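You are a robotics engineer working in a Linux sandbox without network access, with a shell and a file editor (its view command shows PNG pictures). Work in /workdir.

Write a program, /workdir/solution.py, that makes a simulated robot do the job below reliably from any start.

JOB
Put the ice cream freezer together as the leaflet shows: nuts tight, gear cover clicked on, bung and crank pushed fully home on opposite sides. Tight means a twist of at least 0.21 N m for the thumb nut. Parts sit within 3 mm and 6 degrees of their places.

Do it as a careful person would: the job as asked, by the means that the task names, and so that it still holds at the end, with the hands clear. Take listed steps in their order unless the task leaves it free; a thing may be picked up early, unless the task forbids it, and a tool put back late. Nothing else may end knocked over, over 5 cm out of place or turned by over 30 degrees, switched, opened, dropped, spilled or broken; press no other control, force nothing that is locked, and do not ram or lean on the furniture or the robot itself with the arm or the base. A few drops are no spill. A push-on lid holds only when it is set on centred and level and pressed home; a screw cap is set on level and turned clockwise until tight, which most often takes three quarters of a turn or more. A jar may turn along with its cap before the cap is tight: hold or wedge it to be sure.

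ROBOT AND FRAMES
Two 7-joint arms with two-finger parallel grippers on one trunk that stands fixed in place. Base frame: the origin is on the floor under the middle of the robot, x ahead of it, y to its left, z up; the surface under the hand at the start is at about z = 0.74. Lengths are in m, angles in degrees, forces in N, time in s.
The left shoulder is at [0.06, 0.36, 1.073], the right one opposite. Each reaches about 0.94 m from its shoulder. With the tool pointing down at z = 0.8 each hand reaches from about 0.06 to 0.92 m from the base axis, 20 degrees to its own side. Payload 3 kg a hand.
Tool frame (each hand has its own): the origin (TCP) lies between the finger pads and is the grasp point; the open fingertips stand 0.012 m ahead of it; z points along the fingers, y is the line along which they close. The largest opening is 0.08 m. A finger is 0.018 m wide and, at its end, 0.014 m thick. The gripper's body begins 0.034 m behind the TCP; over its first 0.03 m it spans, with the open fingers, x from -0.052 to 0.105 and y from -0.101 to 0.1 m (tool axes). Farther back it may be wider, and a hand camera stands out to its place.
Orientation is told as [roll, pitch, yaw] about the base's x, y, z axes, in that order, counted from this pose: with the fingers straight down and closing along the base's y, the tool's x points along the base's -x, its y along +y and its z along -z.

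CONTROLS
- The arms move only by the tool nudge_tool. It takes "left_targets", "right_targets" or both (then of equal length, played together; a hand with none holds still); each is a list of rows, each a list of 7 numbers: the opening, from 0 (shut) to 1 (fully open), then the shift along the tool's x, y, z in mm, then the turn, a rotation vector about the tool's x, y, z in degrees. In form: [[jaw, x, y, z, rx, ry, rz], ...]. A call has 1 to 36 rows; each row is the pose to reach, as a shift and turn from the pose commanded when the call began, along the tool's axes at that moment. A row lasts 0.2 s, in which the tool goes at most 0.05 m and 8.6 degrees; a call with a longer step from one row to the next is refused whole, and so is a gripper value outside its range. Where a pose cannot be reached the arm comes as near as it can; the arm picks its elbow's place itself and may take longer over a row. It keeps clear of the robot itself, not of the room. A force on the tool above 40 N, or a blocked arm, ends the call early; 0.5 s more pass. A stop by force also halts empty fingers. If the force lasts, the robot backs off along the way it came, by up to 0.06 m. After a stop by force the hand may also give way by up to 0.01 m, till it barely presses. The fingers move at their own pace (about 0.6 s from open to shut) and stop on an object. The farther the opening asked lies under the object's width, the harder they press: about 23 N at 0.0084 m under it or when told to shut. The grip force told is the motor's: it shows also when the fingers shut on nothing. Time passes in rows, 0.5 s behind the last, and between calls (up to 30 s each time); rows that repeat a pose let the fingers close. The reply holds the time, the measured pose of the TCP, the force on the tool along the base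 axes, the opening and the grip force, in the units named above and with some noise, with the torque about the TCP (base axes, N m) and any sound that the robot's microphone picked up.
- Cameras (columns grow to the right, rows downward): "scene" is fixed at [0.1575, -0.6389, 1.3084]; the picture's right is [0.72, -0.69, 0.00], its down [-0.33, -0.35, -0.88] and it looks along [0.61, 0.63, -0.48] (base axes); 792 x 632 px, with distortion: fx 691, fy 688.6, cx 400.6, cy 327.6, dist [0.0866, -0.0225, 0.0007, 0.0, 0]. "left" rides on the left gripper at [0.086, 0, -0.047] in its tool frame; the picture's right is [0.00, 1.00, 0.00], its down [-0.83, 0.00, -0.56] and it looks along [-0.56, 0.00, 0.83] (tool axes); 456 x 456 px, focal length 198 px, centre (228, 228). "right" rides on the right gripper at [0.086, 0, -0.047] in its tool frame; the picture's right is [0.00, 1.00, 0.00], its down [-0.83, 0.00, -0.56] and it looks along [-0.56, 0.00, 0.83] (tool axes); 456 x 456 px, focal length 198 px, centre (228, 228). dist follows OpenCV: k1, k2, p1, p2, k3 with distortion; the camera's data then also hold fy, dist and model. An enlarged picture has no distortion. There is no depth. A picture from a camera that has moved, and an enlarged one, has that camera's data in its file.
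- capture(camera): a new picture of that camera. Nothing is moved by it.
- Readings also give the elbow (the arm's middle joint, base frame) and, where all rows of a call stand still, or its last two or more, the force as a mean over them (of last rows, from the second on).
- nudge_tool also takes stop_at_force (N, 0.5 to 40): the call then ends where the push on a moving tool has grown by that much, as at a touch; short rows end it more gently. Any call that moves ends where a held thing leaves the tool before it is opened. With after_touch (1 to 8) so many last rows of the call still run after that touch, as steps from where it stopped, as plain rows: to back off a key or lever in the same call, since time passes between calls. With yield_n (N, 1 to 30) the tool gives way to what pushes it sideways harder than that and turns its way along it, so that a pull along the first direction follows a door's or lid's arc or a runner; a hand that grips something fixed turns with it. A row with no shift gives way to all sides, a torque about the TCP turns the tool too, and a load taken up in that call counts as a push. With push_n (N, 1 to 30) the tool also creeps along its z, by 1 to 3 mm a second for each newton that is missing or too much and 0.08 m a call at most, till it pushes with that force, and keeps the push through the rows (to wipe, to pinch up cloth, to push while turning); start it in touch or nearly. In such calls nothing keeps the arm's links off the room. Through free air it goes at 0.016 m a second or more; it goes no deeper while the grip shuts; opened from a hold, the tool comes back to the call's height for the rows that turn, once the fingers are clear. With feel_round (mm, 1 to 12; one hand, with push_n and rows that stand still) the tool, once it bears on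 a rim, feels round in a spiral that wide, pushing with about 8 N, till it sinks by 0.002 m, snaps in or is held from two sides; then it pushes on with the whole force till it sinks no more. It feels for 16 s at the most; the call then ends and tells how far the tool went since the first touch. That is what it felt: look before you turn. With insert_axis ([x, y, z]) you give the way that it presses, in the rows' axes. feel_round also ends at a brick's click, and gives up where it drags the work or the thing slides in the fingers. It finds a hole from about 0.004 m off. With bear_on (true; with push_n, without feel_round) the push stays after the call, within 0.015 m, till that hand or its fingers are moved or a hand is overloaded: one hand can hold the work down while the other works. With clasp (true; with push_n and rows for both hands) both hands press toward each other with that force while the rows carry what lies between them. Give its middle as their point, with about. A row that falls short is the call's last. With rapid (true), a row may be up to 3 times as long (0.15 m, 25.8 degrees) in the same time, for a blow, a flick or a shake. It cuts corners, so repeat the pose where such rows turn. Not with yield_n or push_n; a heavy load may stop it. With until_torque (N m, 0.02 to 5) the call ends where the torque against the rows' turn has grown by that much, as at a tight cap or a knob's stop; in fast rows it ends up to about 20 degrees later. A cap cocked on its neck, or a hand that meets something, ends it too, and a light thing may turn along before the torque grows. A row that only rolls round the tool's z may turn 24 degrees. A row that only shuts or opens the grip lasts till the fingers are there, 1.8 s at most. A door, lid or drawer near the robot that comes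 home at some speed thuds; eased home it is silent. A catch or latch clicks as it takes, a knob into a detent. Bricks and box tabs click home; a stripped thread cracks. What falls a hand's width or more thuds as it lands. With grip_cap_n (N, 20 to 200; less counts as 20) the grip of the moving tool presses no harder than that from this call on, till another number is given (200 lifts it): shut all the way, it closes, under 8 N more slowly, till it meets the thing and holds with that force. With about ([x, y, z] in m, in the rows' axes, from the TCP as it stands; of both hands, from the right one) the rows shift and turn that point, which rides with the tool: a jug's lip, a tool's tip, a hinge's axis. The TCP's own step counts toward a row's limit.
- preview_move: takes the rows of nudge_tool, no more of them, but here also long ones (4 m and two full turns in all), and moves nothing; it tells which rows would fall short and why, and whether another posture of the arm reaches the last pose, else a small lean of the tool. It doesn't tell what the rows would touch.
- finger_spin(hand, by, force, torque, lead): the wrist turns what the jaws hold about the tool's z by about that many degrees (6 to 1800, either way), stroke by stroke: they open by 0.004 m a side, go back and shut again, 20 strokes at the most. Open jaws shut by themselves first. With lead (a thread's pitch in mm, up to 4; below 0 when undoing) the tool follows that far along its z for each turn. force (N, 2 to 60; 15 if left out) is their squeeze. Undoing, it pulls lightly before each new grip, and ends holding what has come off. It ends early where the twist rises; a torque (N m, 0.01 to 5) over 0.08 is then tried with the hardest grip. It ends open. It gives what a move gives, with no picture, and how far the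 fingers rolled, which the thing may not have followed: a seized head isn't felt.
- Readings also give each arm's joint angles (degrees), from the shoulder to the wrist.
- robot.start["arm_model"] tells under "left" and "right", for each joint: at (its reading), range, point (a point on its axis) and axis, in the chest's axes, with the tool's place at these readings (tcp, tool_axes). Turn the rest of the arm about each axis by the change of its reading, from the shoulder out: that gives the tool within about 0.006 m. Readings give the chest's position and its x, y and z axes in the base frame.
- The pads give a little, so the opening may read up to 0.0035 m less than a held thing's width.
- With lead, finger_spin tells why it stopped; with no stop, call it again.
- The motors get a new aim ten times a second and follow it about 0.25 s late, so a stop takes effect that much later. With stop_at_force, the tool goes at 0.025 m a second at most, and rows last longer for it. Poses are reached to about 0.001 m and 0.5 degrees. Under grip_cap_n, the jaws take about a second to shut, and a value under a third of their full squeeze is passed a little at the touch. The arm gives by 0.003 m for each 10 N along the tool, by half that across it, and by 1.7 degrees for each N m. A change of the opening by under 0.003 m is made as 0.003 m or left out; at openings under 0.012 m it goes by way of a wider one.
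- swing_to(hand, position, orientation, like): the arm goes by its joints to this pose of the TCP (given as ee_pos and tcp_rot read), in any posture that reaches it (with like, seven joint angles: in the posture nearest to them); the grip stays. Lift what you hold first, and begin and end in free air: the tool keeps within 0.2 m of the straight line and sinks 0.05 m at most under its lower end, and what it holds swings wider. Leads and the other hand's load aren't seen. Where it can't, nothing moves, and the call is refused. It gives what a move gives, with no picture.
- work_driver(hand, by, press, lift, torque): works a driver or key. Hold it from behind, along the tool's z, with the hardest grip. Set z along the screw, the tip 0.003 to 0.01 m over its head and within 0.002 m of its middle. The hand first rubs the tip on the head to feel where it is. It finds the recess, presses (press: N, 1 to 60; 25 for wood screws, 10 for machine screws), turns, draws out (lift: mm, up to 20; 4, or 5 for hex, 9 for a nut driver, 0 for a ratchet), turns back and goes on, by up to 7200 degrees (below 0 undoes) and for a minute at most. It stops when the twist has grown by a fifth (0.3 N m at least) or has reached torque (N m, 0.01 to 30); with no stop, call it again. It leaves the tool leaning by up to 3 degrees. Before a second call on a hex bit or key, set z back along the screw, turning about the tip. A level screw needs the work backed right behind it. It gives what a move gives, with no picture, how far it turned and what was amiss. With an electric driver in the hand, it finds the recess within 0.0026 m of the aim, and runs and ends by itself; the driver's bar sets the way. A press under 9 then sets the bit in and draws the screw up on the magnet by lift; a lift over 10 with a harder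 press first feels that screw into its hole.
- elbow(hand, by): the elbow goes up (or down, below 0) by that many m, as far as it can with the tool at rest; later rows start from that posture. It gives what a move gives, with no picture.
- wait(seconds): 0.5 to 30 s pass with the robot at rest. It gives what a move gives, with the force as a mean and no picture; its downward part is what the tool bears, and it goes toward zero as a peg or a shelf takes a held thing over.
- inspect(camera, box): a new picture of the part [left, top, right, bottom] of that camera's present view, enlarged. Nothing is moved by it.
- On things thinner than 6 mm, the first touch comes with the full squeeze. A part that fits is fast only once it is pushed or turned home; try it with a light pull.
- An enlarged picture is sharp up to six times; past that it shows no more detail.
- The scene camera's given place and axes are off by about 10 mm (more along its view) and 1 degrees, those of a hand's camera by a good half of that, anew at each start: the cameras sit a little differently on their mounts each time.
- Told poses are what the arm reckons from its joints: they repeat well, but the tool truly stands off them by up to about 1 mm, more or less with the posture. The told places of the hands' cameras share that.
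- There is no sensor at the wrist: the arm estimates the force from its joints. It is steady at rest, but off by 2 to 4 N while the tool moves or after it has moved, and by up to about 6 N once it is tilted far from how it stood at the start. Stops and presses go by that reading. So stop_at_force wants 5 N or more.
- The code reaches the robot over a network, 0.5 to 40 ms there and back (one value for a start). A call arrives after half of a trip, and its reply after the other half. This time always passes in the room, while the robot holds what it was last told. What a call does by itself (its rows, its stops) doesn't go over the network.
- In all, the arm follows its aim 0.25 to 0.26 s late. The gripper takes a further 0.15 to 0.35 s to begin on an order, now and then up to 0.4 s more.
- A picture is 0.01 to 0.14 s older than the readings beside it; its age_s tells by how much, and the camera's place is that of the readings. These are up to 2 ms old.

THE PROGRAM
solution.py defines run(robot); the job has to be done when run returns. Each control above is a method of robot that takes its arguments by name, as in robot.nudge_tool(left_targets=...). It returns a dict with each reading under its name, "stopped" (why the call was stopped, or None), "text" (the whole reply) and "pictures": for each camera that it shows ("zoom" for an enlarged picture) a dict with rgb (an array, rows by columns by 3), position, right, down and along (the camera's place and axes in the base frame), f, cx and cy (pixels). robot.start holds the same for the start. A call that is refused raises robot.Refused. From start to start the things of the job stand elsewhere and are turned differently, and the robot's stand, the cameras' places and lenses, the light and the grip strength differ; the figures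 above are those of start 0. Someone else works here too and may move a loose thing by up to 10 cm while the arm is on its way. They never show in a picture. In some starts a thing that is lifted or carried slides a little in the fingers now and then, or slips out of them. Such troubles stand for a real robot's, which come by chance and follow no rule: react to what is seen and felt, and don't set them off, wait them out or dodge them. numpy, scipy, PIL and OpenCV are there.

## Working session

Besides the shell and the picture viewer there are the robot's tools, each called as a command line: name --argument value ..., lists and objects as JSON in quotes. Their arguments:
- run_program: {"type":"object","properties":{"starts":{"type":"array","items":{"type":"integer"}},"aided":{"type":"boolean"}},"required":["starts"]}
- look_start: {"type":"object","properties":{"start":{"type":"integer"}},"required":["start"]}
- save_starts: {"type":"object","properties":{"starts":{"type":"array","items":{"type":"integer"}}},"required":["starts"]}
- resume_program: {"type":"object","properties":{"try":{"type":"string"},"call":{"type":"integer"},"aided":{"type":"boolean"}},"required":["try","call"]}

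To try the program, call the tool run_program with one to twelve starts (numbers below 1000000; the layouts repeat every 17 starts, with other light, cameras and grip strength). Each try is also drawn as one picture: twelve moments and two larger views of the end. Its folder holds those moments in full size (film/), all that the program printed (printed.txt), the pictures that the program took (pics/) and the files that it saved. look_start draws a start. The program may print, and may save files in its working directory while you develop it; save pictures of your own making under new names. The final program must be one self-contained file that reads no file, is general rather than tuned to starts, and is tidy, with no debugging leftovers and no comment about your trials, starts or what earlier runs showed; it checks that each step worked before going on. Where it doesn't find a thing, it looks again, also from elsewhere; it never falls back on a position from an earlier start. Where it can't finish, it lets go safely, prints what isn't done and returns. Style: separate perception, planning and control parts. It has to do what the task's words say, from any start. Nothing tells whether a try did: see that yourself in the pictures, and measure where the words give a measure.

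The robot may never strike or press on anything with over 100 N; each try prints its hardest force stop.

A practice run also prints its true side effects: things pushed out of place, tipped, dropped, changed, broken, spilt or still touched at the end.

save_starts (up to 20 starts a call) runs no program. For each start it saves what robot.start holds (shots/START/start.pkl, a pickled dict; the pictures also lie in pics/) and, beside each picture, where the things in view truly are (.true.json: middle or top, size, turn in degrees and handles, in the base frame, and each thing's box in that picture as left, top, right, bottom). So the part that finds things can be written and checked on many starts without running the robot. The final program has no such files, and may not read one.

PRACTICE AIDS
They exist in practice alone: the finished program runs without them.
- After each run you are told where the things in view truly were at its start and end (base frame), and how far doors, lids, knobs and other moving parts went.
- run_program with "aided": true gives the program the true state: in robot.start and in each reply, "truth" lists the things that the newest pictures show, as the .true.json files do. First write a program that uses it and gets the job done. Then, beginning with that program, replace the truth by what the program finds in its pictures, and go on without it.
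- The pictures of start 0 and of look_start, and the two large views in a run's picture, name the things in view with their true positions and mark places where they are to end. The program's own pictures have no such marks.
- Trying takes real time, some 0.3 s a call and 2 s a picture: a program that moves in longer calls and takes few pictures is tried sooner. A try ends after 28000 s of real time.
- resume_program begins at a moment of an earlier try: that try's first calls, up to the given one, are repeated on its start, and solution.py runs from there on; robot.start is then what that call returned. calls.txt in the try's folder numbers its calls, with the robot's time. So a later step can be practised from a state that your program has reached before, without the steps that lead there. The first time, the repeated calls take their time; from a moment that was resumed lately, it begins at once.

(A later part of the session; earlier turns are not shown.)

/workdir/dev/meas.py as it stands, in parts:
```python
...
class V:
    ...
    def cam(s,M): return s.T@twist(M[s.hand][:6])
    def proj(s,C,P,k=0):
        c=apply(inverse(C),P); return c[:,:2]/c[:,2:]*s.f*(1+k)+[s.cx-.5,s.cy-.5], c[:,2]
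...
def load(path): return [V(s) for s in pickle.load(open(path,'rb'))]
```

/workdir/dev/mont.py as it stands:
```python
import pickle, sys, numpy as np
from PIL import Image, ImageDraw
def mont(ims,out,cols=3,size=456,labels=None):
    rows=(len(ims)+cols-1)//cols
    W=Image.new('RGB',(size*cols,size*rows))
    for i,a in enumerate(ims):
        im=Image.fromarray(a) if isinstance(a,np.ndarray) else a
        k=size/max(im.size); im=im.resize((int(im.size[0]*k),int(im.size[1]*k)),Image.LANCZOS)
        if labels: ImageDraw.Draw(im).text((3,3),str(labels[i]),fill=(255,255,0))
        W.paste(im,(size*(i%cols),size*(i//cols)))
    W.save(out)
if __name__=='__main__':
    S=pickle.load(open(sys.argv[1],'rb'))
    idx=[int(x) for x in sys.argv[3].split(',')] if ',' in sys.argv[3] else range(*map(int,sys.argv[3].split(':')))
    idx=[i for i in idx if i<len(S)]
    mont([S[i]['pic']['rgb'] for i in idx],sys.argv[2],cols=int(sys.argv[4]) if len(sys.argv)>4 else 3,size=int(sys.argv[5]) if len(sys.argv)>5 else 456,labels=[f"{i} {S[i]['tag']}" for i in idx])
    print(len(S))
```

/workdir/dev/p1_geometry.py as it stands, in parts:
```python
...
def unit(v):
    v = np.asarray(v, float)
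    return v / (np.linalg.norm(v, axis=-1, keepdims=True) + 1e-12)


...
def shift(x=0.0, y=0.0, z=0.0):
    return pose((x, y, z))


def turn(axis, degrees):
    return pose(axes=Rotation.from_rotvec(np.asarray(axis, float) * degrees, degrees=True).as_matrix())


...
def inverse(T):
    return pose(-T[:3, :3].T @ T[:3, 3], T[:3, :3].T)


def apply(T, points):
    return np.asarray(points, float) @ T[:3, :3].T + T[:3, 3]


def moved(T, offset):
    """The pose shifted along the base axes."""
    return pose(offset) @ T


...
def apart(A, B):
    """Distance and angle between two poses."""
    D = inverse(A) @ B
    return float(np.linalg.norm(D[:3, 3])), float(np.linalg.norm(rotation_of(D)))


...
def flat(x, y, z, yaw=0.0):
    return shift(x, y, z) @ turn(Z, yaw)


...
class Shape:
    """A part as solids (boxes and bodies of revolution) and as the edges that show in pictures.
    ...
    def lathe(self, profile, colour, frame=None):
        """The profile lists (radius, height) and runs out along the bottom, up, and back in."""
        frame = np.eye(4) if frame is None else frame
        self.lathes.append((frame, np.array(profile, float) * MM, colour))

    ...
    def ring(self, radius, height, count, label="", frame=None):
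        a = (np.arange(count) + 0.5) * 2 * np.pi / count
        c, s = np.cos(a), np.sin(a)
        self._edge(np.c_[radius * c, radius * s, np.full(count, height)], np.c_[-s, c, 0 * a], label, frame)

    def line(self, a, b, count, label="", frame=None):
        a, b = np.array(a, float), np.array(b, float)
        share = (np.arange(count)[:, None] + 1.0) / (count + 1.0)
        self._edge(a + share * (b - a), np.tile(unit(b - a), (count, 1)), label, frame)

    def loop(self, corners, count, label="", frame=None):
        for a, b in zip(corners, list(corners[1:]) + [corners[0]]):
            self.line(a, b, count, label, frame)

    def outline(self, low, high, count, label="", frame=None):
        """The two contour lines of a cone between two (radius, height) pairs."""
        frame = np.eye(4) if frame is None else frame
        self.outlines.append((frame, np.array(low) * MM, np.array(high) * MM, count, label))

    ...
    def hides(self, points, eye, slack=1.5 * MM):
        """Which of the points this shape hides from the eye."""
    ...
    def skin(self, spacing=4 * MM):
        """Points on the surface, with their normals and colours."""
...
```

View /workdir/pics/m1.png

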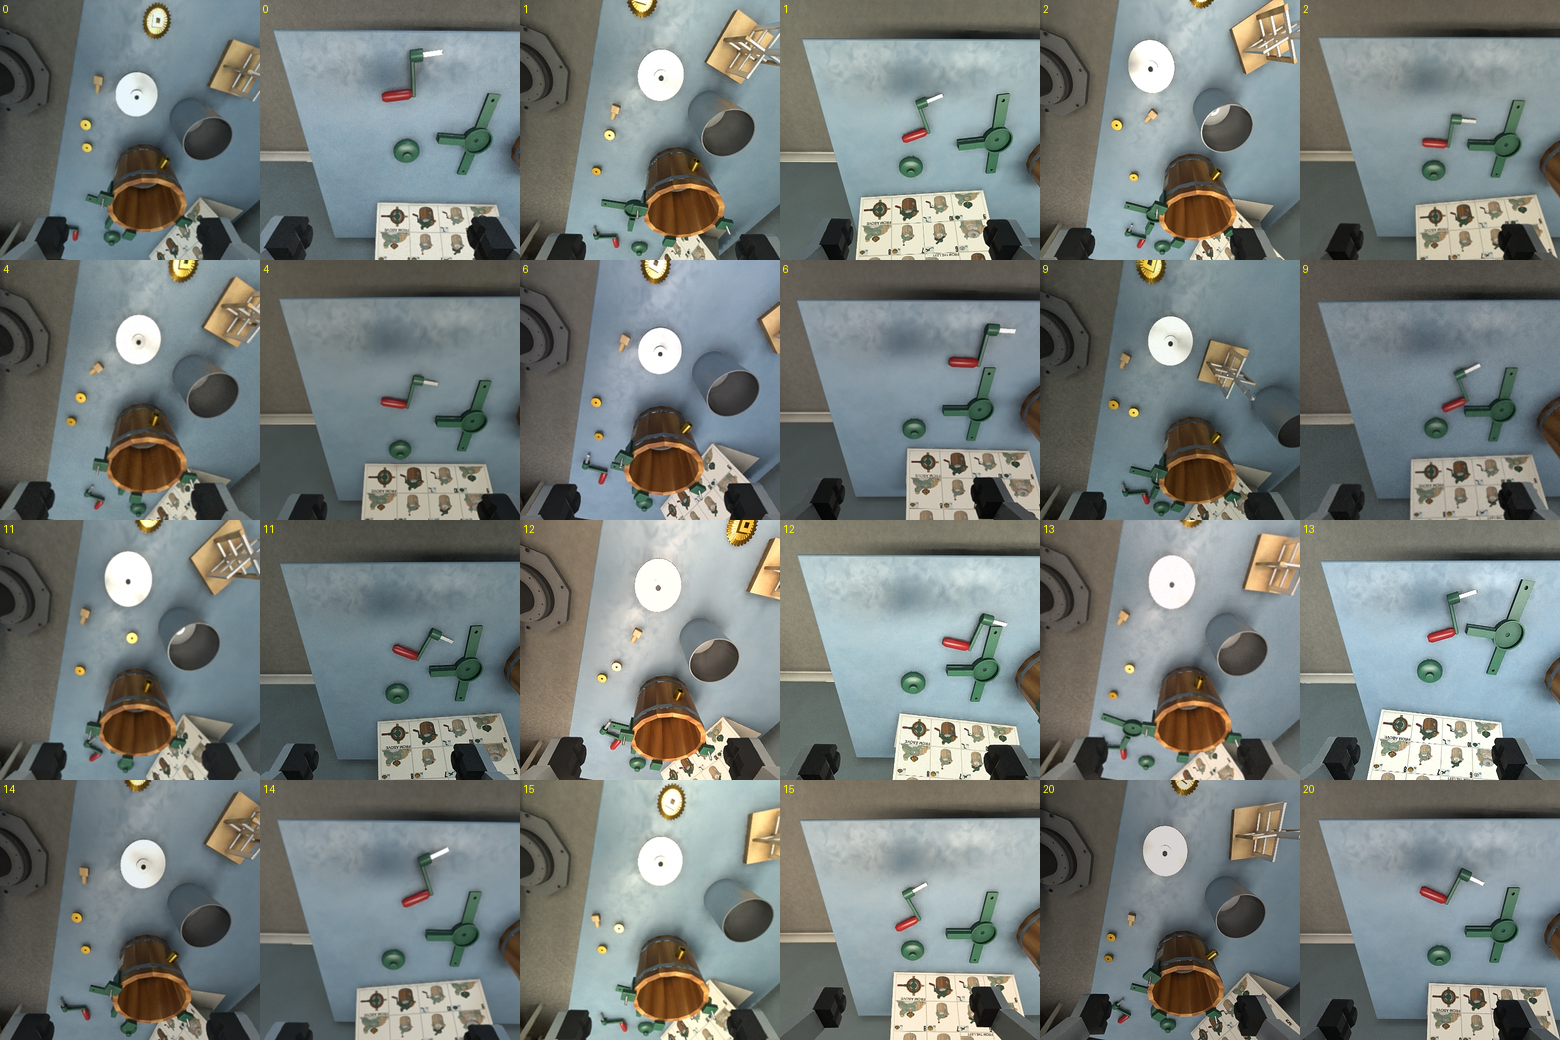

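View /workdir/pics/m2.png

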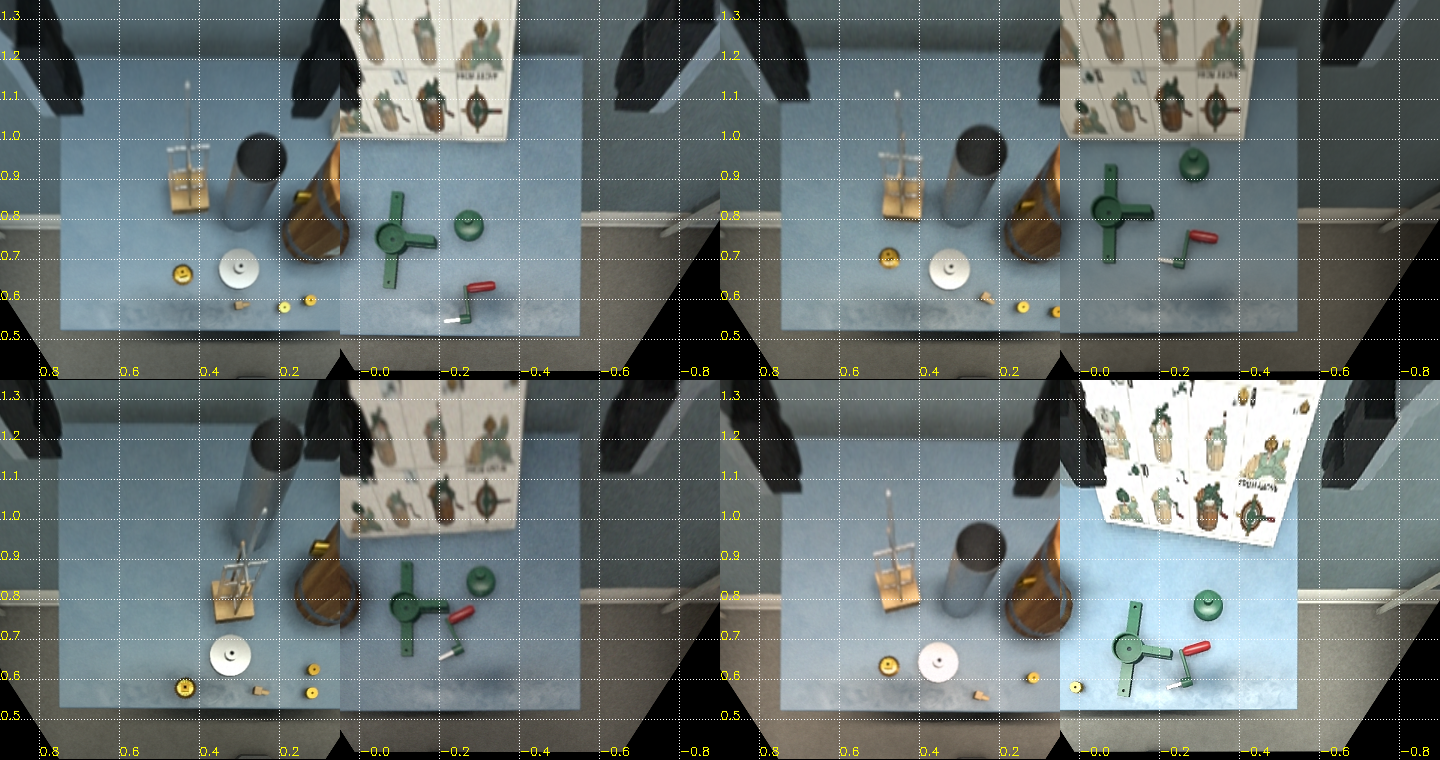

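```bash
cd /workdir/dev; cat > p2_parts.py <<'EOF'


# ----------------------------------------------------------------------------
# The parts, each in its own frame: z up from its foot, x toward the crank side
# ----------------------------------------------------------------------------

STUD_SPAN, STUD_TOP, LUG_TOP, RIM_TOP = 105.0, 199.0, 177.0, 165.0
SPOUT_END, SPOUT_HEIGHT = 110.0, 107.0
SOCKET_END, SOCKET_HEIGHT, FRAME_PLATE = 108.0, 22.0, 10.0


def square(half, z):
    return [(half, half, z), (-half, half, z), (-half, -half, z), (half, -half, z)]


def tub_shape():
    s = Shape()
    s.lathe([(0, 0), (79, 0), (90.5, RIM_TOP), (79.5, RIM_TOP), (68, 14), (0, 14)], "wood")
    corners = np.radians(11.25 + 22.5 * np.arange(16))
    for radius, z, count in ((92, RIM_TOP, 4), (80, RIM_TOP, 4), (80, 0, 2)):
        s.loop([(radius * np.cos(a), radius * np.sin(a), z) for a in corners], count, "body")
    for angle in (90, -90, 0):
        lug = turn(Z, angle)
        s.box((84, -15, RIM_TOP), (116, 15, LUG_TOP), "green", lug)
        s.box((88, -10, 130), (99, 10, RIM_TOP), "green", lug)
        s.loop([(84.3, -14.6, 176.5), (115.6, -14.6, 176.5), (115.6, 14.6, 176.5), (84.3, 14.6, 176.5)], 5, "lug", lug)
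        if angle:
            stud = lug @ shift(STUD_SPAN * MM)
            s.lathe([(3, LUG_TOP), (3, STUD_TOP), (0, STUD_TOP)], "steel", stud)
            s.outline((2.9, LUG_TOP + 1), (2.9, STUD_TOP - 1), 10, "stud", stud)
            s.ring(2.5, STUD_TOP, 10, "stud", stud)
    spout = shift(z=SPOUT_HEIGHT * MM) @ turn(Y, -90)
    s.lathe([(10.3, 85), (10.3, SPOUT_END), (6, SPOUT_END), (6, 85)], "brass", spout)
    s.outline((10.3, 90), (10.3, SPOUT_END), 8, "spout", spout)
    s.ring(10.3, SPOUT_END, 24, "spout", spout)
    s.lathe([(58, 14), (58, 32), (55, 32), (47, 14)], "steel")
    s.ring(58.3, 32, 24, "well")
    s.ring(54.9, 32, 24, "well")
    return s


def bung_shape():
    s = Shape()
    peg = shift(z=10 * MM) @ ALONG_X
    s.box((-18, -10, 0), (0, 10, 20), "wood")
    s.lathe([(6, 0), (6, 16), (4.3, 18.8), (0, 18.8)], "wood", peg)
    s.outline((6, 0), (6, 16), 8, "", peg)
    s.ring(4.3, 18.8, 14, "", peg)
    for j in (9.4, -9.4):
        for k in (9.4, -9.4):
            s.line((-18, j, 10 + k), (0, j, 10 + k), 5)
        for x in (-17.6, -0.6):
            s.line((x, j, 0), (x, j, 20), 5)
            s.line((x, -10, 10 + j), (x, 10, 10 + j), 5)
    return s


def can_shape():
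    s = Shape()
    s.lathe([(0, 0), (46, 0), (46, 140), (44.4, 140)], "mirror")
    s.lathe([(44.4, 140), (44.4, 3), (0, 3)], "dark")
    s.ring(44.4, 140, 64, "rim")
    s.ring(46, 140, 32, "rim")
    s.outline((46, 5), (46, 140), 12, "wall")
    return s


def dasher_shape():
    s = Shape()
    s.lathe([(0, 0), (4.5, 0), (4.5, 170), (0, 170)], "mirror")
    s.box((-3.45, -3.45, 170), (3.45, 3.45, 194), "mirror")
    s.outline((4.5, 115), (4.5, 170), 12, "shaft")
    for a, b in zip(square(3.45, 170), square(3.45, 192)):
        s.line(a, b, 6, "tip")
    s.loop(square(3.45, 192), 3, "tip")
    s.loop(square(1.5, 194), 2, "tip")
    for angle in (0, 90, 180, 270):
        wing, wooden = turn(Z, angle), angle % 180 == 90
        half = 2.5 if wooden else 1.6
        s.box((33, -half, 22), (40.5, half, 111), "wood" if wooden else "mirror", wing)
        for z in (22, 63, 104):
            s.box((4, -1.6, z), (33, 1.6, z + 7), "mirror", wing)
        for j in (1, -1):
            s.line((6, j * 1.6, 111), (33, j * 1.6, 111), 6, "wing", wing)
            s.line((40.5, j * half, 24), (40.5, j * half, 111), 10, "wing", wing)
    return s


def block_shape():
    s = Shape()
    s.box((-45, -45, 0), (45, 45, 21), "wood")
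    s.loop(square(45, 21), 14)
    s.loop(square(45, 0), 8)
    return s


def lid_shape():
    s = Shape()
    s.lathe([(5.3, 0), (51.5, 0), (51.5, 10), (49.2, 12), (15, 12), (15, 28), (5.3, 28), (5.3, 0)], "steel")
    s.ring(49.2, 12, 56)
    s.ring(15, 28, 24)
    s.ring(15, 12, 24)
    s.ring(5.3, 28, 24)
    s.outline((15, 12), (15, 28), 4)
    return s


def frame_shape():
    s = Shape()
    plate, end, top = FRAME_PLATE, SOCKET_END, 31
    s.lathe([(5.8, 0), (37.8, 0), (37.8, 21.5), (33.6, 21.5), (33.6, plate), (5.8, plate), (5.8, 0)], "green")
    for radius, z, count in ((37.8, 21.5, 40), (33.6, 21.5, 40), (33.6, plate, 30), (5.8, plate, 20), (37.8, 0, 30)):
        s.ring(radius, z, count, "hub")
    for k in (1, -1):
        s.box((-14, min(k * 35, k * 118), 0), (14, max(k * 35, k * 118), plate), "green")
        for z in (0, plate):
            s.line((-14, k * 118, z), (14, k * 118, z), 6, "arm")
            for j in (14, -14):
                s.line((j, k * 38, z), (j, k * 118, z), 12, "arm")
        s.ring(3.5, plate, 14, "arm", shift(y=k * STUD_SPAN * MM))
        s.line((41, k * 9.2, top), (end, k * 9.2, top), 12, "socket")
        s.line((38, k * 11, 0), (end, k * 11, 0), 12, "socket")
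        s.line((end, k * 9.2, plate), (end, k * 9.2, top), 5, "socket")
    s.box((36, -11, 0), (end, 11, 12), "green")
    s.box((41, -9.2, 12), (end, 9.2, top), "green")
    for x in (41, end):
        s.line((x, -9.2, top), (x, 9.2, top), 6, "socket")
    return s


def nut_shape():
    s = Shape()
    s.lathe([(3.2, 0), (9, 0), (9, 4), (13.7, 4), (13.7, 14), (13, 15), (3.2, 15), (3.2, 0)], "brass")
    s.ring(13.1, 15, 32)
    s.ring(3.2, 15, 24)
    return s


def gear_shape():
    s = Shape()
    s.lathe([(0, 0), (28.5, 0), (28.5, 2), (19.2, 6.6), (0, 6.6)], "brass")
    s.box((-9.6, -9.6, 6), (9.6, 9.6, 22), "brass")
    s.loop(square(9.6, 22), 7)
    s.loop(square(3.85, 22), 6)
    s.ring(19.2, 6.6, 24)
    s.ring(28, 1.5, 24)
    for a, b in zip(square(9.6, 8), square(9.6, 22)):
        s.line(a, b, 4)
    return s


def cover_shape():
    s = Shape()
    s.lathe([(0, 0), (33, 0), (33, 5), (37.5, 5), (37.5, 12), (33, 20), (12, 28), (12, 42), (0, 42)], "green")
    s.ring(37.5, 12, 48)
    s.ring(33, 20, 32)
    s.ring(11.8, 41, 24)
    return s


def crank_shape():
    """The shank points along -x from the hub's face and the arm hangs along -z."""
    s = Shape()
    s.box((-39.5, -4, -4), (0, 4, 4), "steel")
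    for j in (4, -4):
        s.line((-39.5, j, -4), (-39.5, j, 4), 3, "shank")
        s.line((-39.5, -4, j), (-39.5, 4, j), 3, "shank")
        for k in (4, -4):
            s.line((-39.5, j, k), (0, j, k), 8, "shank")
    s.lathe([(0, 0), (12, 0), (12, 26), (0, 26)], "green", ALONG_X)
    s.outline((12, 1), (12, 25), 6, "hub", ALONG_X)
    s.ring(11.5, 0, 20, "hub", ALONG_X)
    s.ring(11.5, 26, 20, "hub", ALONG_X)
    s.box((19, -7, -80), (25, 7, -10), "green")
    for x, y in itertools.product((19, 25), (7, -7)):
        s.line((x, y, -14), (x, y, -60), 8, "arm")
    handle = shift(z=-73 * MM) @ ALONG_X
    profile = [(0, 25), (7, 25), (11, 33), (11, 88), (7.5, 95), (0, 95)]
    s.lathe(profile, "red", handle)
    for a, b, count in zip(profile[1:4], profile[2:5], (3, 12, 3)):
        s.outline(a, b, count, "handle", handle)
    s.ring(7.5, 95, 14, "handle", handle)
    return s


def hand_shape(gap):
    """A hand in its tool frame, with the fingers this far apart."""
    s = Shape()
    half = gap / MM / 2
    for side in (turn(Z, 0), turn(Z, 180)):
        s.box((-9, half, -8), (9, half + 14, 12), "finger", side)
        s.box((-10, half + 4, -20), (10, half + 21, -8), "finger", side)
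        s.box((-11, half + 4, -34), (11, half + 27, -20), "finger", side)
    s.box((-22, -103, -110), (22, 104, -34), "body")
    s.box((-32, -80, -108), (32, 80, -44), "body")
    s.box((-53, -25, -81), (-30, 25, -42), "body")
    s.box((72, -15, -83), (112, 15, -46), "camera")
    s.box((25, -6, -98), (80, 6, -70), "camera")
    s.box((-32, -95, -152), (32, 100, -108), "body")
    s.lathe([(0, -290), (47, -290), (47, -105), (0, -105)], "body")
    return s
EOF
cat > load.py <<'EOF'
import glob,os
D=os.path.dirname(os.path.abspath(__file__))
for _f in sorted(glob.glob(D+'/p[0-9]_*.py')): exec(compile(open(_f).read(),_f,'exec'))
EOF
cat > m5.py <<'EOF'
from meas import *
from load import *
import meas
SH=dict(tub=tub_shape(),bung=bung_shape(),can=can_shape(),dasher=dasher_shape(),block=block_shape(),lid=lid_shape(),frame=frame_shape(),nut=nut_shape(),gear=gear_shape(),cover=cover_shape(),crank=crank_shape())
def true_pose(t):
    n=t['name'].split()[-1]; x,y,z=t['centre']
    T=flat(x,y,t['foot_top_z'][0],t['yaw'])
    if n=='frame': T=T@shift(-.035)
    if n=='tub': T=T@shift(-.003)
    if n=='crank': T=flat(x,y,.752,t['yaw'])@turn(X,90)@shift(-.028,0,.036)
    return n,T
if __name__=='__main__':
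  import matplotlib
EOF
python3 -c "import matplotlib" ; cat > m6.py <<'EOF'
from m5 import *
data={}
for s in [0,1,2,4,6,9,11,12,13,14,15,20]:
    S=pickle.load(open(f'../runs/007_start{s}/shots.pkl','rb')); VS=[V(x) for x in S]; M={'left':np.zeros(7),'right':np.zeros(7)}
    things=[true_pose(t) for t in S[0]['all']]; things+=[('block',moved(T,(0,0,-.004))) for n,T in things if n=='dasher']
    refs=[]
    for v in VS:
        if v.tag!='mid': continue
        im=cv2.GaussianBlur(v.rgb.astype(np.float32),(0,0),1)+6; L=np.log(im); F=np.dstack([L[...,0]-L[...,1],L[...,2]-L[...,1],L.max(2)])
        gx,gy=np.meshgrid(np.arange(.55,.95,.01),np.arange(-.5,.7,.01)); P=np.c_[gx.ravel(),gy.ravel(),0*gx.ravel()+.74]
        C=v.cam(M); uv,z=v.proj(C,P); ok=(uv.min(1)>0)&(uv.max(1)<455)&(uv[:,1]<380)&(z>0); f=F[uv[ok,1].astype(int),uv[ok,0].astype(int)]; ref=np.median(f,0); refs.append(np.round(ref,2))
        hid=np.zeros(len(P),bool)
        for n2,T2 in things: hid|=SH[n2].hides(apply(inverse(T2),P),apply(inverse(T2),C[:3,3]),-.01)
        data.setdefault('table',[]).append(f[~hid[ok]][::5]-ref)
        for n,T in things:
            p,nr,col=SH[n].skin(); P=apply(T,p); hid=np.zeros(len(P),bool)
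            for n2,T2 in things: hid|=SH[n2].hides(apply(inverse(T2),P),apply(inverse(T2),C[:3,3]))
            uv,z=v.proj(C,P); ok=(uv.min(1)>0)&(uv.max(1)<455)&(uv[:,1]<380)&(z>0)&~hid&((nr@T[:3,:3].T*unit(C[:3,3]-P)).sum(1)>.5)
            for c in set(col):
                k=ok&(col==c)
                if k.sum()>10:
                    f=F[uv[k,1].astype(int),uv[k,0].astype(int)]-ref; data.setdefault(n+' '+c,[]).append(f[np.random.permutation(len(f))[:60]])
    print(s,[list(map(float,r)) for r in refs[1::3]])
ims=[];lab=[]
for k in ['table','tub wood','bung wood','block wood','nut brass','gear brass','lid steel','can dark','can mirror','frame green','cover green','crank red']:
    f=np.vstack(data[k]); im=np.full((300,300,3),0,np.uint8)
    for a in np.arange(-1,2.1,.5): im[:,int((a+1)*99)]=60; im[int((2-a)*99)]=60
    for a,b,l in f:
        t=np.clip((l+1.2)/2,0,1); cv2.circle(im,(int((a+1)*99),int((2-(b+1))*99)),0,(int(255*t),int(255*(1-abs(2*t-1))),int(255*(1-t))))
    ims.append(im); lab.append(k); print(k,np.round(np.percentile(f,[10,50,90],axis=0).T,2).tolist())
mont(ims,'../pics/m1.png',6,260,lab)
EOF
sed -i '/^if __name__/,$d' m5.py; python3 m6.py
```

```text
0 [[-0.15000000596046448, 0.05999999865889549, 4.949999809265137], [-0.12999999523162842, 0.05999999865889549, 5.079999923706055]]
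1 [[-0.10000000149011612, 0.0, 5.110000133514404], [-0.12999999523162842, 0.019999999552965164, 5.239999771118164]]
2 [[-0.09000000357627869, 0.009999999776482582, 5.170000076293945], [-0.10000000149011612, 0.009999999776482582, 5.099999904632568]]
4 [[-0.10000000149011612, 0.019999999552965164, 5.0], [-0.11999999731779099, 0.029999999329447746, 4.949999809265137]]
6 [[-0.09000000357627869, 0.09000000357627869, 5.079999923706055], [-0.10999999940395355, 0.05999999865889549, 5.070000171661377]]
9 [[-0.14000000059604645, 0.029999999329447746, 4.909999847412109], [-0.11999999731779099, 0.05999999865889549, 4.960000038146973]]
11 [[-0.10999999940395355, 0.029999999329447746, 4.989999771118164], [-0.1599999964237213, 0.05000000074505806, 4.940000057220459]]
12 [[-0.019999999552965164, -0.009999999776482582, 5.230000019073486], [-0.11999999731779099, 0.019999999552965164, 5.369999885559082]]
13 [[-0.03999999910593033, 0.019999999552965164, 5.099999904632568], [-0.15000000596046448, 0.07000000029802322, 5.409999847412109]]
14 [[-0.10000000149011612, 0.03999999910593033, 4.900000095367432], [-0.11999999731779099, 0.05000000074505806, 5.090000152587891]]
15 [[-0.09000000357627869, -0.019999999552965164, 5.230000019073486], [-0.07000000029802322, 0.0, 5.260000228881836]]
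20 [[-0.07999999821186066, 0.029999999329447746, 4.900000095367432], [-0.10999999940395355, 0.05000000074505806, 5.070000171661377]]
table [[-0.04, -0.01, 0.04], [-0.02, 0.01, 0.03], [-0.16, 0.03, 0.1]]
tub wood [[0.15, 0.45, 0.62], [-0.84, -0.53, -0.13], [-0.91, -0.62, -0.01]]
bung wood [[0.02, 0.22, 0.29], [-0.38, -0.3, -0.01], [-0.27, 0.09, 0.32]]
block wood [[0.1, 0.27, 0.31], [-0.42, -0.37, -0.09], [-0.51, 0.09, 0.35]]
nut brass [[0.04, 0.12, 0.33], [-0.98, -0.3, -0.02], [-0.29, 0.16, 0.47]]
gear brass [[0.03, 0.24, 0.37], [-1.14, -0.66, -0.02], [-0.52, 0.02, 0.42]]
lid steel [[-0.01, 0.09, 0.13], [-0.1, -0.03, 0.01], [-0.38, 0.32, 0.53]]
can dark [[0.06, 0.1, 0.12], [-0.1, -0.08, -0.03], [-1.19, -0.93, -0.39]]
can mirror [[-0.08, -0.03, 0.09], [-0.07, 0.02, 0.05], [-0.79, -0.41, -0.17]]
frame green [[-0.37, -0.25, -0.04], [-0.3, -0.24, -0.02], [-0.78, -0.36, -0.11]]
cover green [[-0.44, -0.33, -0.03], [-0.3, -0.25, -0.06], [-0.72, -0.44, -0.1]]
crank red [[0.19, 0.96, 1.25], [-0.09, -0.04, 0.01], [-0.38, -0.07, 0.13]]Traceback (most recent call last):
  File "<string>", line 1, in <module>
    import matplotlib
ModuleNotFoundError: No module named 'matplotlib'
```

View /workdir/pics/m1.png

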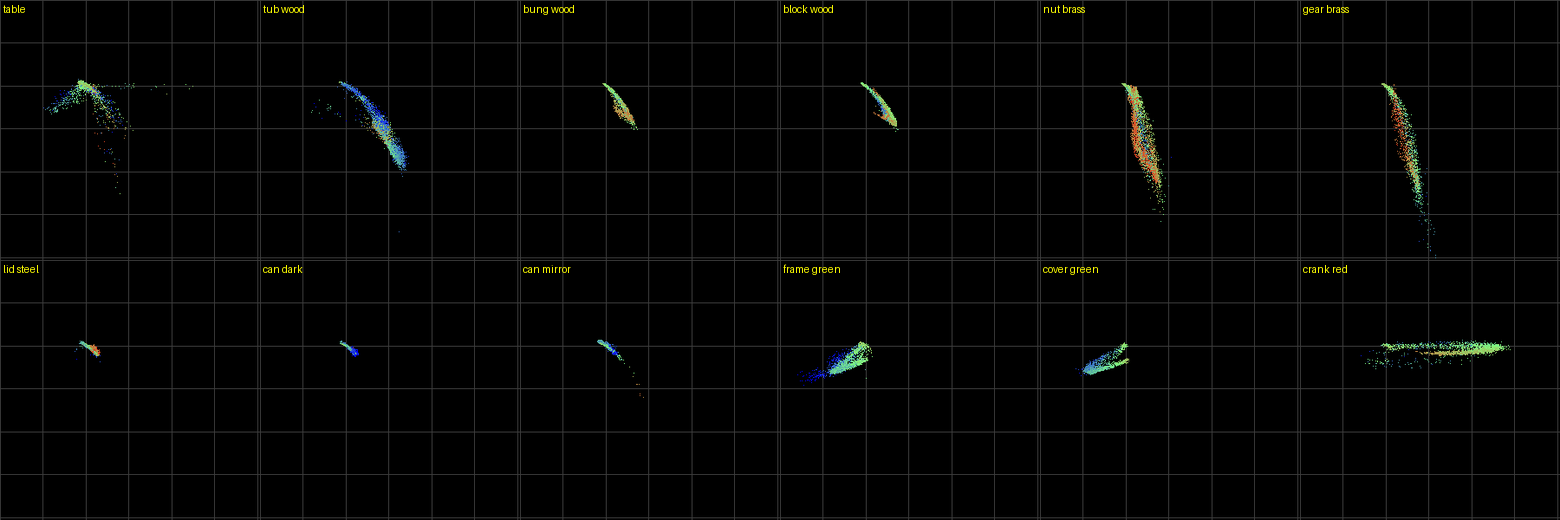

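```bash
cd /workdir; ls; ls dev runs; cat dev/p1_geometry.py
```

```text
dev
lay.py
pics
runs
shots
solution.py
start0
dev:
M0.pkl
base0.py
e1.py
e2.py
e3.py
e4.py
load.py
m1.pkl
m1.py
m2.py
m3.py
m4.py
m5.py
m6.py
meas.py
mont.py
p1_geometry.py
p2_parts.py
shapes_par.py

runs:
001_start0
003_start0
004_start0
005_start0
006_start0
007_start0
007_start1
007_start11
007_start12
007_start13
007_start14
007_start15
007_start2
007_start20
007_start4
007_start6
007_start9
import itertools
from dataclasses import dataclass, field

import cv2
import numpy as np
from scipy.spatial import cKDTree
from scipy.spatial.transform import Rotation

# ----------------------------------------------------------------------------
# Geometry: poses are 4 x 4 matrices, lengths are in m, angles in degrees
# ----------------------------------------------------------------------------

MM = 0.001
X, Y, Z = np.eye(3)


def unit(v):
    v = np.asarray(v, float)
    return v / (np.linalg.norm(v, axis=-1, keepdims=True) + 1e-12)


def pose(position=(0, 0, 0), axes=None):
    T = np.eye(4)
    T[:3, 3] = position
    if axes is not None:
        T[:3, :3] = axes
    return T


def shift(x=0.0, y=0.0, z=0.0):
    return pose((x, y, z))


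def turn(axis, degrees):
    return pose(axes=Rotation.from_rotvec(np.asarray(axis, float) * degrees, degrees=True).as_matrix())


def twist(v):
    """Pose made of a shift and a rotation vector (radians)."""
    return pose(v[:3], Rotation.from_rotvec(v[3:]).as_matrix())


def inverse(T):
    return pose(-T[:3, :3].T @ T[:3, 3], T[:3, :3].T)


def apply(T, points):
    return np.asarray(points, float) @ T[:3, :3].T + T[:3, 3]


def moved(T, offset):
    """The pose shifted along the base axes."""
    return pose(offset) @ T


def rotation_of(T):
    return Rotation.from_matrix(T[:3, :3]).as_rotvec(degrees=True)


def heading(T):
    return float(np.degrees(np.arctan2(T[1, 0], T[0, 0])))


def lean(T):
    return float(np.degrees(np.arccos(np.clip(T[2, 2], -1, 1))))


def wrap(degrees, period=360.0):
    return (degrees + period / 2) % period - period / 2


def apart(A, B):
    """Distance and angle between two poses."""
    D = inverse(A) @ B
    return float(np.linalg.norm(D[:3, 3])), float(np.linalg.norm(rotation_of(D)))


def between(A, B, share):
    D = inverse(A) @ B
    return A @ twist(share * np.r_[D[:3, 3], np.radians(rotation_of(D))])


def flat(x, y, z, yaw=0.0):
    return shift(x, y, z) @ turn(Z, yaw)


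ALONG_X = turn(Y, 90)


class Shape:
    """A part as solids (boxes and bodies of revolution) and as the edges that show in pictures.

    All measures given to it are in mm.
    """

    def __init__(self):
        self.boxes, self.lathes = [], []
        self.points, self.tangents, self.labels, self.outlines = [], [], [], []
        self._skin = None

    def box(self, low, high, colour, frame=None):
        frame = np.eye(4) if frame is None else frame
        self.boxes.append((frame, np.array(low) * MM, np.array(high) * MM, colour))

    def lathe(self, profile, colour, frame=None):
        """The profile lists (radius, height) and runs out along the bottom, up, and back in."""
        frame = np.eye(4) if frame is None else frame
        self.lathes.append((frame, np.array(profile, float) * MM, colour))

    def _edge(self, points, tangents, label, frame):
        frame = np.eye(4) if frame is None else frame
        self.points.append(apply(frame, points * MM))
        self.tangents.append(tangents @ frame[:3, :3].T)
        self.labels += [label] * len(points)

    def ring(self, radius, height, count, label="", frame=None):
        a = (np.arange(count) + 0.5) * 2 * np.pi / count
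        c, s = np.cos(a), np.sin(a)
        self._edge(np.c_[radius * c, radius * s, np.full(count, height)], np.c_[-s, c, 0 * a], label, frame)

    def line(self, a, b, count, label="", frame=None):
        a, b = np.array(a, float), np.array(b, float)
        share = (np.arange(count)[:, None] + 1.0) / (count + 1.0)
        self._edge(a + share * (b - a), np.tile(unit(b - a), (count, 1)), label, frame)

    def loop(self, corners, count, label="", frame=None):
        for a, b in zip(corners, list(corners[1:]) + [corners[0]]):
            self.line(a, b, count, label, frame)

    def outline(self, low, high, count, label="", frame=None):
        """The two contour lines of a cone between two (radius, height) pairs."""
        frame = np.eye(4) if frame is None else frame
        self.outlines.append((frame, np.array(low) * MM, np.array(high) * MM, count, label))

    def edges(self, eye):
        """Points, tangents and labels of all edges as seen from the eye (in the part's frame)."""
        points, tangents, labels = list(self.points), list(self.tangents), list(self.labels)
        for frame, (r0, z0), (r1, z1), count, label in self.outlines:
            e = apply(inverse(frame), eye)
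            radius_at_eye = r0 + (r1 - r0) * (e[2] - z0) / (z1 - z0)
            half = np.arccos(np.clip(radius_at_eye / (np.hypot(e[0], e[1]) + 1e-9), -1, 1))
            share = (np.arange(count)[:, None] + 1.0) / (count + 1.0)
            for a in np.arctan2(e[1], e[0]) + np.array([half, -half]):
                ends = apply(frame, [[r * np.cos(a), r * np.sin(a), z] for r, z in ((r0, z0), (r1, z1))])
                points.append(ends[0] + share * (ends[1] - ends[0]))
                tangents.append(np.tile(unit(ends[1] - ends[0]), (count, 1)))
                labels += [label] * count
        return np.vstack(points), np.vstack(tangents), np.array(labels)

    def hides(self, points, eye, slack=1.5 * MM):
        """Which of the points this shape hides from the eye."""
        hidden = np.zeros(len(points), bool)
        length = np.linalg.norm(eye - points, axis=1)
        for frame, low, high, _ in self.boxes:
            back = inverse(frame)
            o = apply(back, points)
            d = unit(apply(back, eye) - o) + 1e-9
            t0, t1 = (low + 0.2 * MM - o) / d, (high - 0.2 * MM - o) / d
            enter, leave = np.minimum(t0, t1).max(1), np.maximum(t0, t1).min(1)
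            hidden |= (enter < leave) & (leave > slack) & (enter < length)
        for frame, profile, _ in self.lathes:
            back = inverse(frame)
            o = apply(back, points)
            d = unit(apply(back, eye) - o) + 1e-9
            for (r0, z0), (r1, z1) in zip(profile[:-1], profile[1:]):
                if abs(z1 - z0) < 1e-6:
                    t = (z0 - o[:, 2]) / d[:, 2]
                    r = np.hypot(o[:, 0] + t * d[:, 0], o[:, 1] + t * d[:, 1])
                    hidden |= (t > slack) & (t < length) & (r > min(r0, r1)) & (r < max(r0, r1))
                    continue
                slope = (r1 - r0) / (z1 - z0)
                r = r0 + slope * (o[:, 2] - z0)
                a = d[:, 0] ** 2 + d[:, 1] ** 2 - (slope * d[:, 2]) ** 2 + 1e-12
                b = o[:, 0] * d[:, 0] + o[:, 1] * d[:, 1] - r * slope * d[:, 2]
                root = b * b - a * (o[:, 0] ** 2 + o[:, 1] ** 2 - r * r)
                for sign in (-1, 1):
                    t = (-b + sign * np.sqrt(np.maximum(root, 0))) / a
                    z = o[:, 2] + t * d[:, 2]
                    hidden |= (root > 1e-7) & (t > slack) & (t < length) & (z > min(z0, z1)) & (z < max(z0, z1))
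        return hidden

    def skin(self, spacing=4 * MM):
        """Points on the surface, with their normals and colours."""
        if self._skin is not None:
            return self._skin
        points, normals, colours = [], [], []

        def add(frame, p, n, colour):
            points.append(apply(frame, p))
            normals.append(np.broadcast_to(n, p.shape) @ frame[:3, :3].T)
            colours.extend([colour] * len(p))

        def spread(a, b):
            count = max(1, int(np.ceil(abs(b - a) / spacing)))
            return a + (b - a) * (np.arange(count) + 0.5) / count

        for frame, low, high, colour in self.boxes:
            for k, (side, sign) in itertools.product(range(3), ((low, -1), (high, 1))):
                ticks = [[side[k]] if i == k else spread(low[i], high[i]) for i in range(3)]
                add(frame, np.array(list(itertools.product(*ticks))), sign * np.eye(3)[k], colour)
        for frame, profile, colour in self.lathes:
            for a, b in zip(profile[:-1], profile[1:]):
                along, length = unit(b - a), np.linalg.norm(b - a)
                for r, z in a + spread(0, length)[:, None] * along:
                    w = spread(0, 2 * np.pi * max(r, 3 * MM)) / max(r, 3 * MM)
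                    c, s = np.cos(w), np.sin(w)
                    add(frame, np.c_[r * c, r * s, 0 * w + z], np.c_[along[1] * c, along[1] * s, 0 * w - along[0]], colour)
        self._skin = np.vstack(points), np.vstack(normals), np.array(colours)
        return self._skin

    def distance(self, points):
        """Distance from the points to the shape's boxes and solid cylinders; 0 inside them."""
        best = np.full(len(points), np.inf)
        for frame, low, high, _ in self.boxes:
            p = apply(inverse(frame), points)
            best = np.minimum(best, np.linalg.norm(np.maximum(np.maximum(low - p, p - high), 0), axis=1))
        for frame, profile, _ in self.lathes:
            p = apply(inverse(frame), points)
            out = np.maximum(np.hypot(p[:, 0], p[:, 1]) - profile[:, 0].max(), 0)
            up = np.maximum(np.maximum(profile[:, 1].min() - p[:, 2], p[:, 2] - profile[:, 1].max()), 0)
            best = np.minimum(best, np.hypot(out, up))
        return best
```

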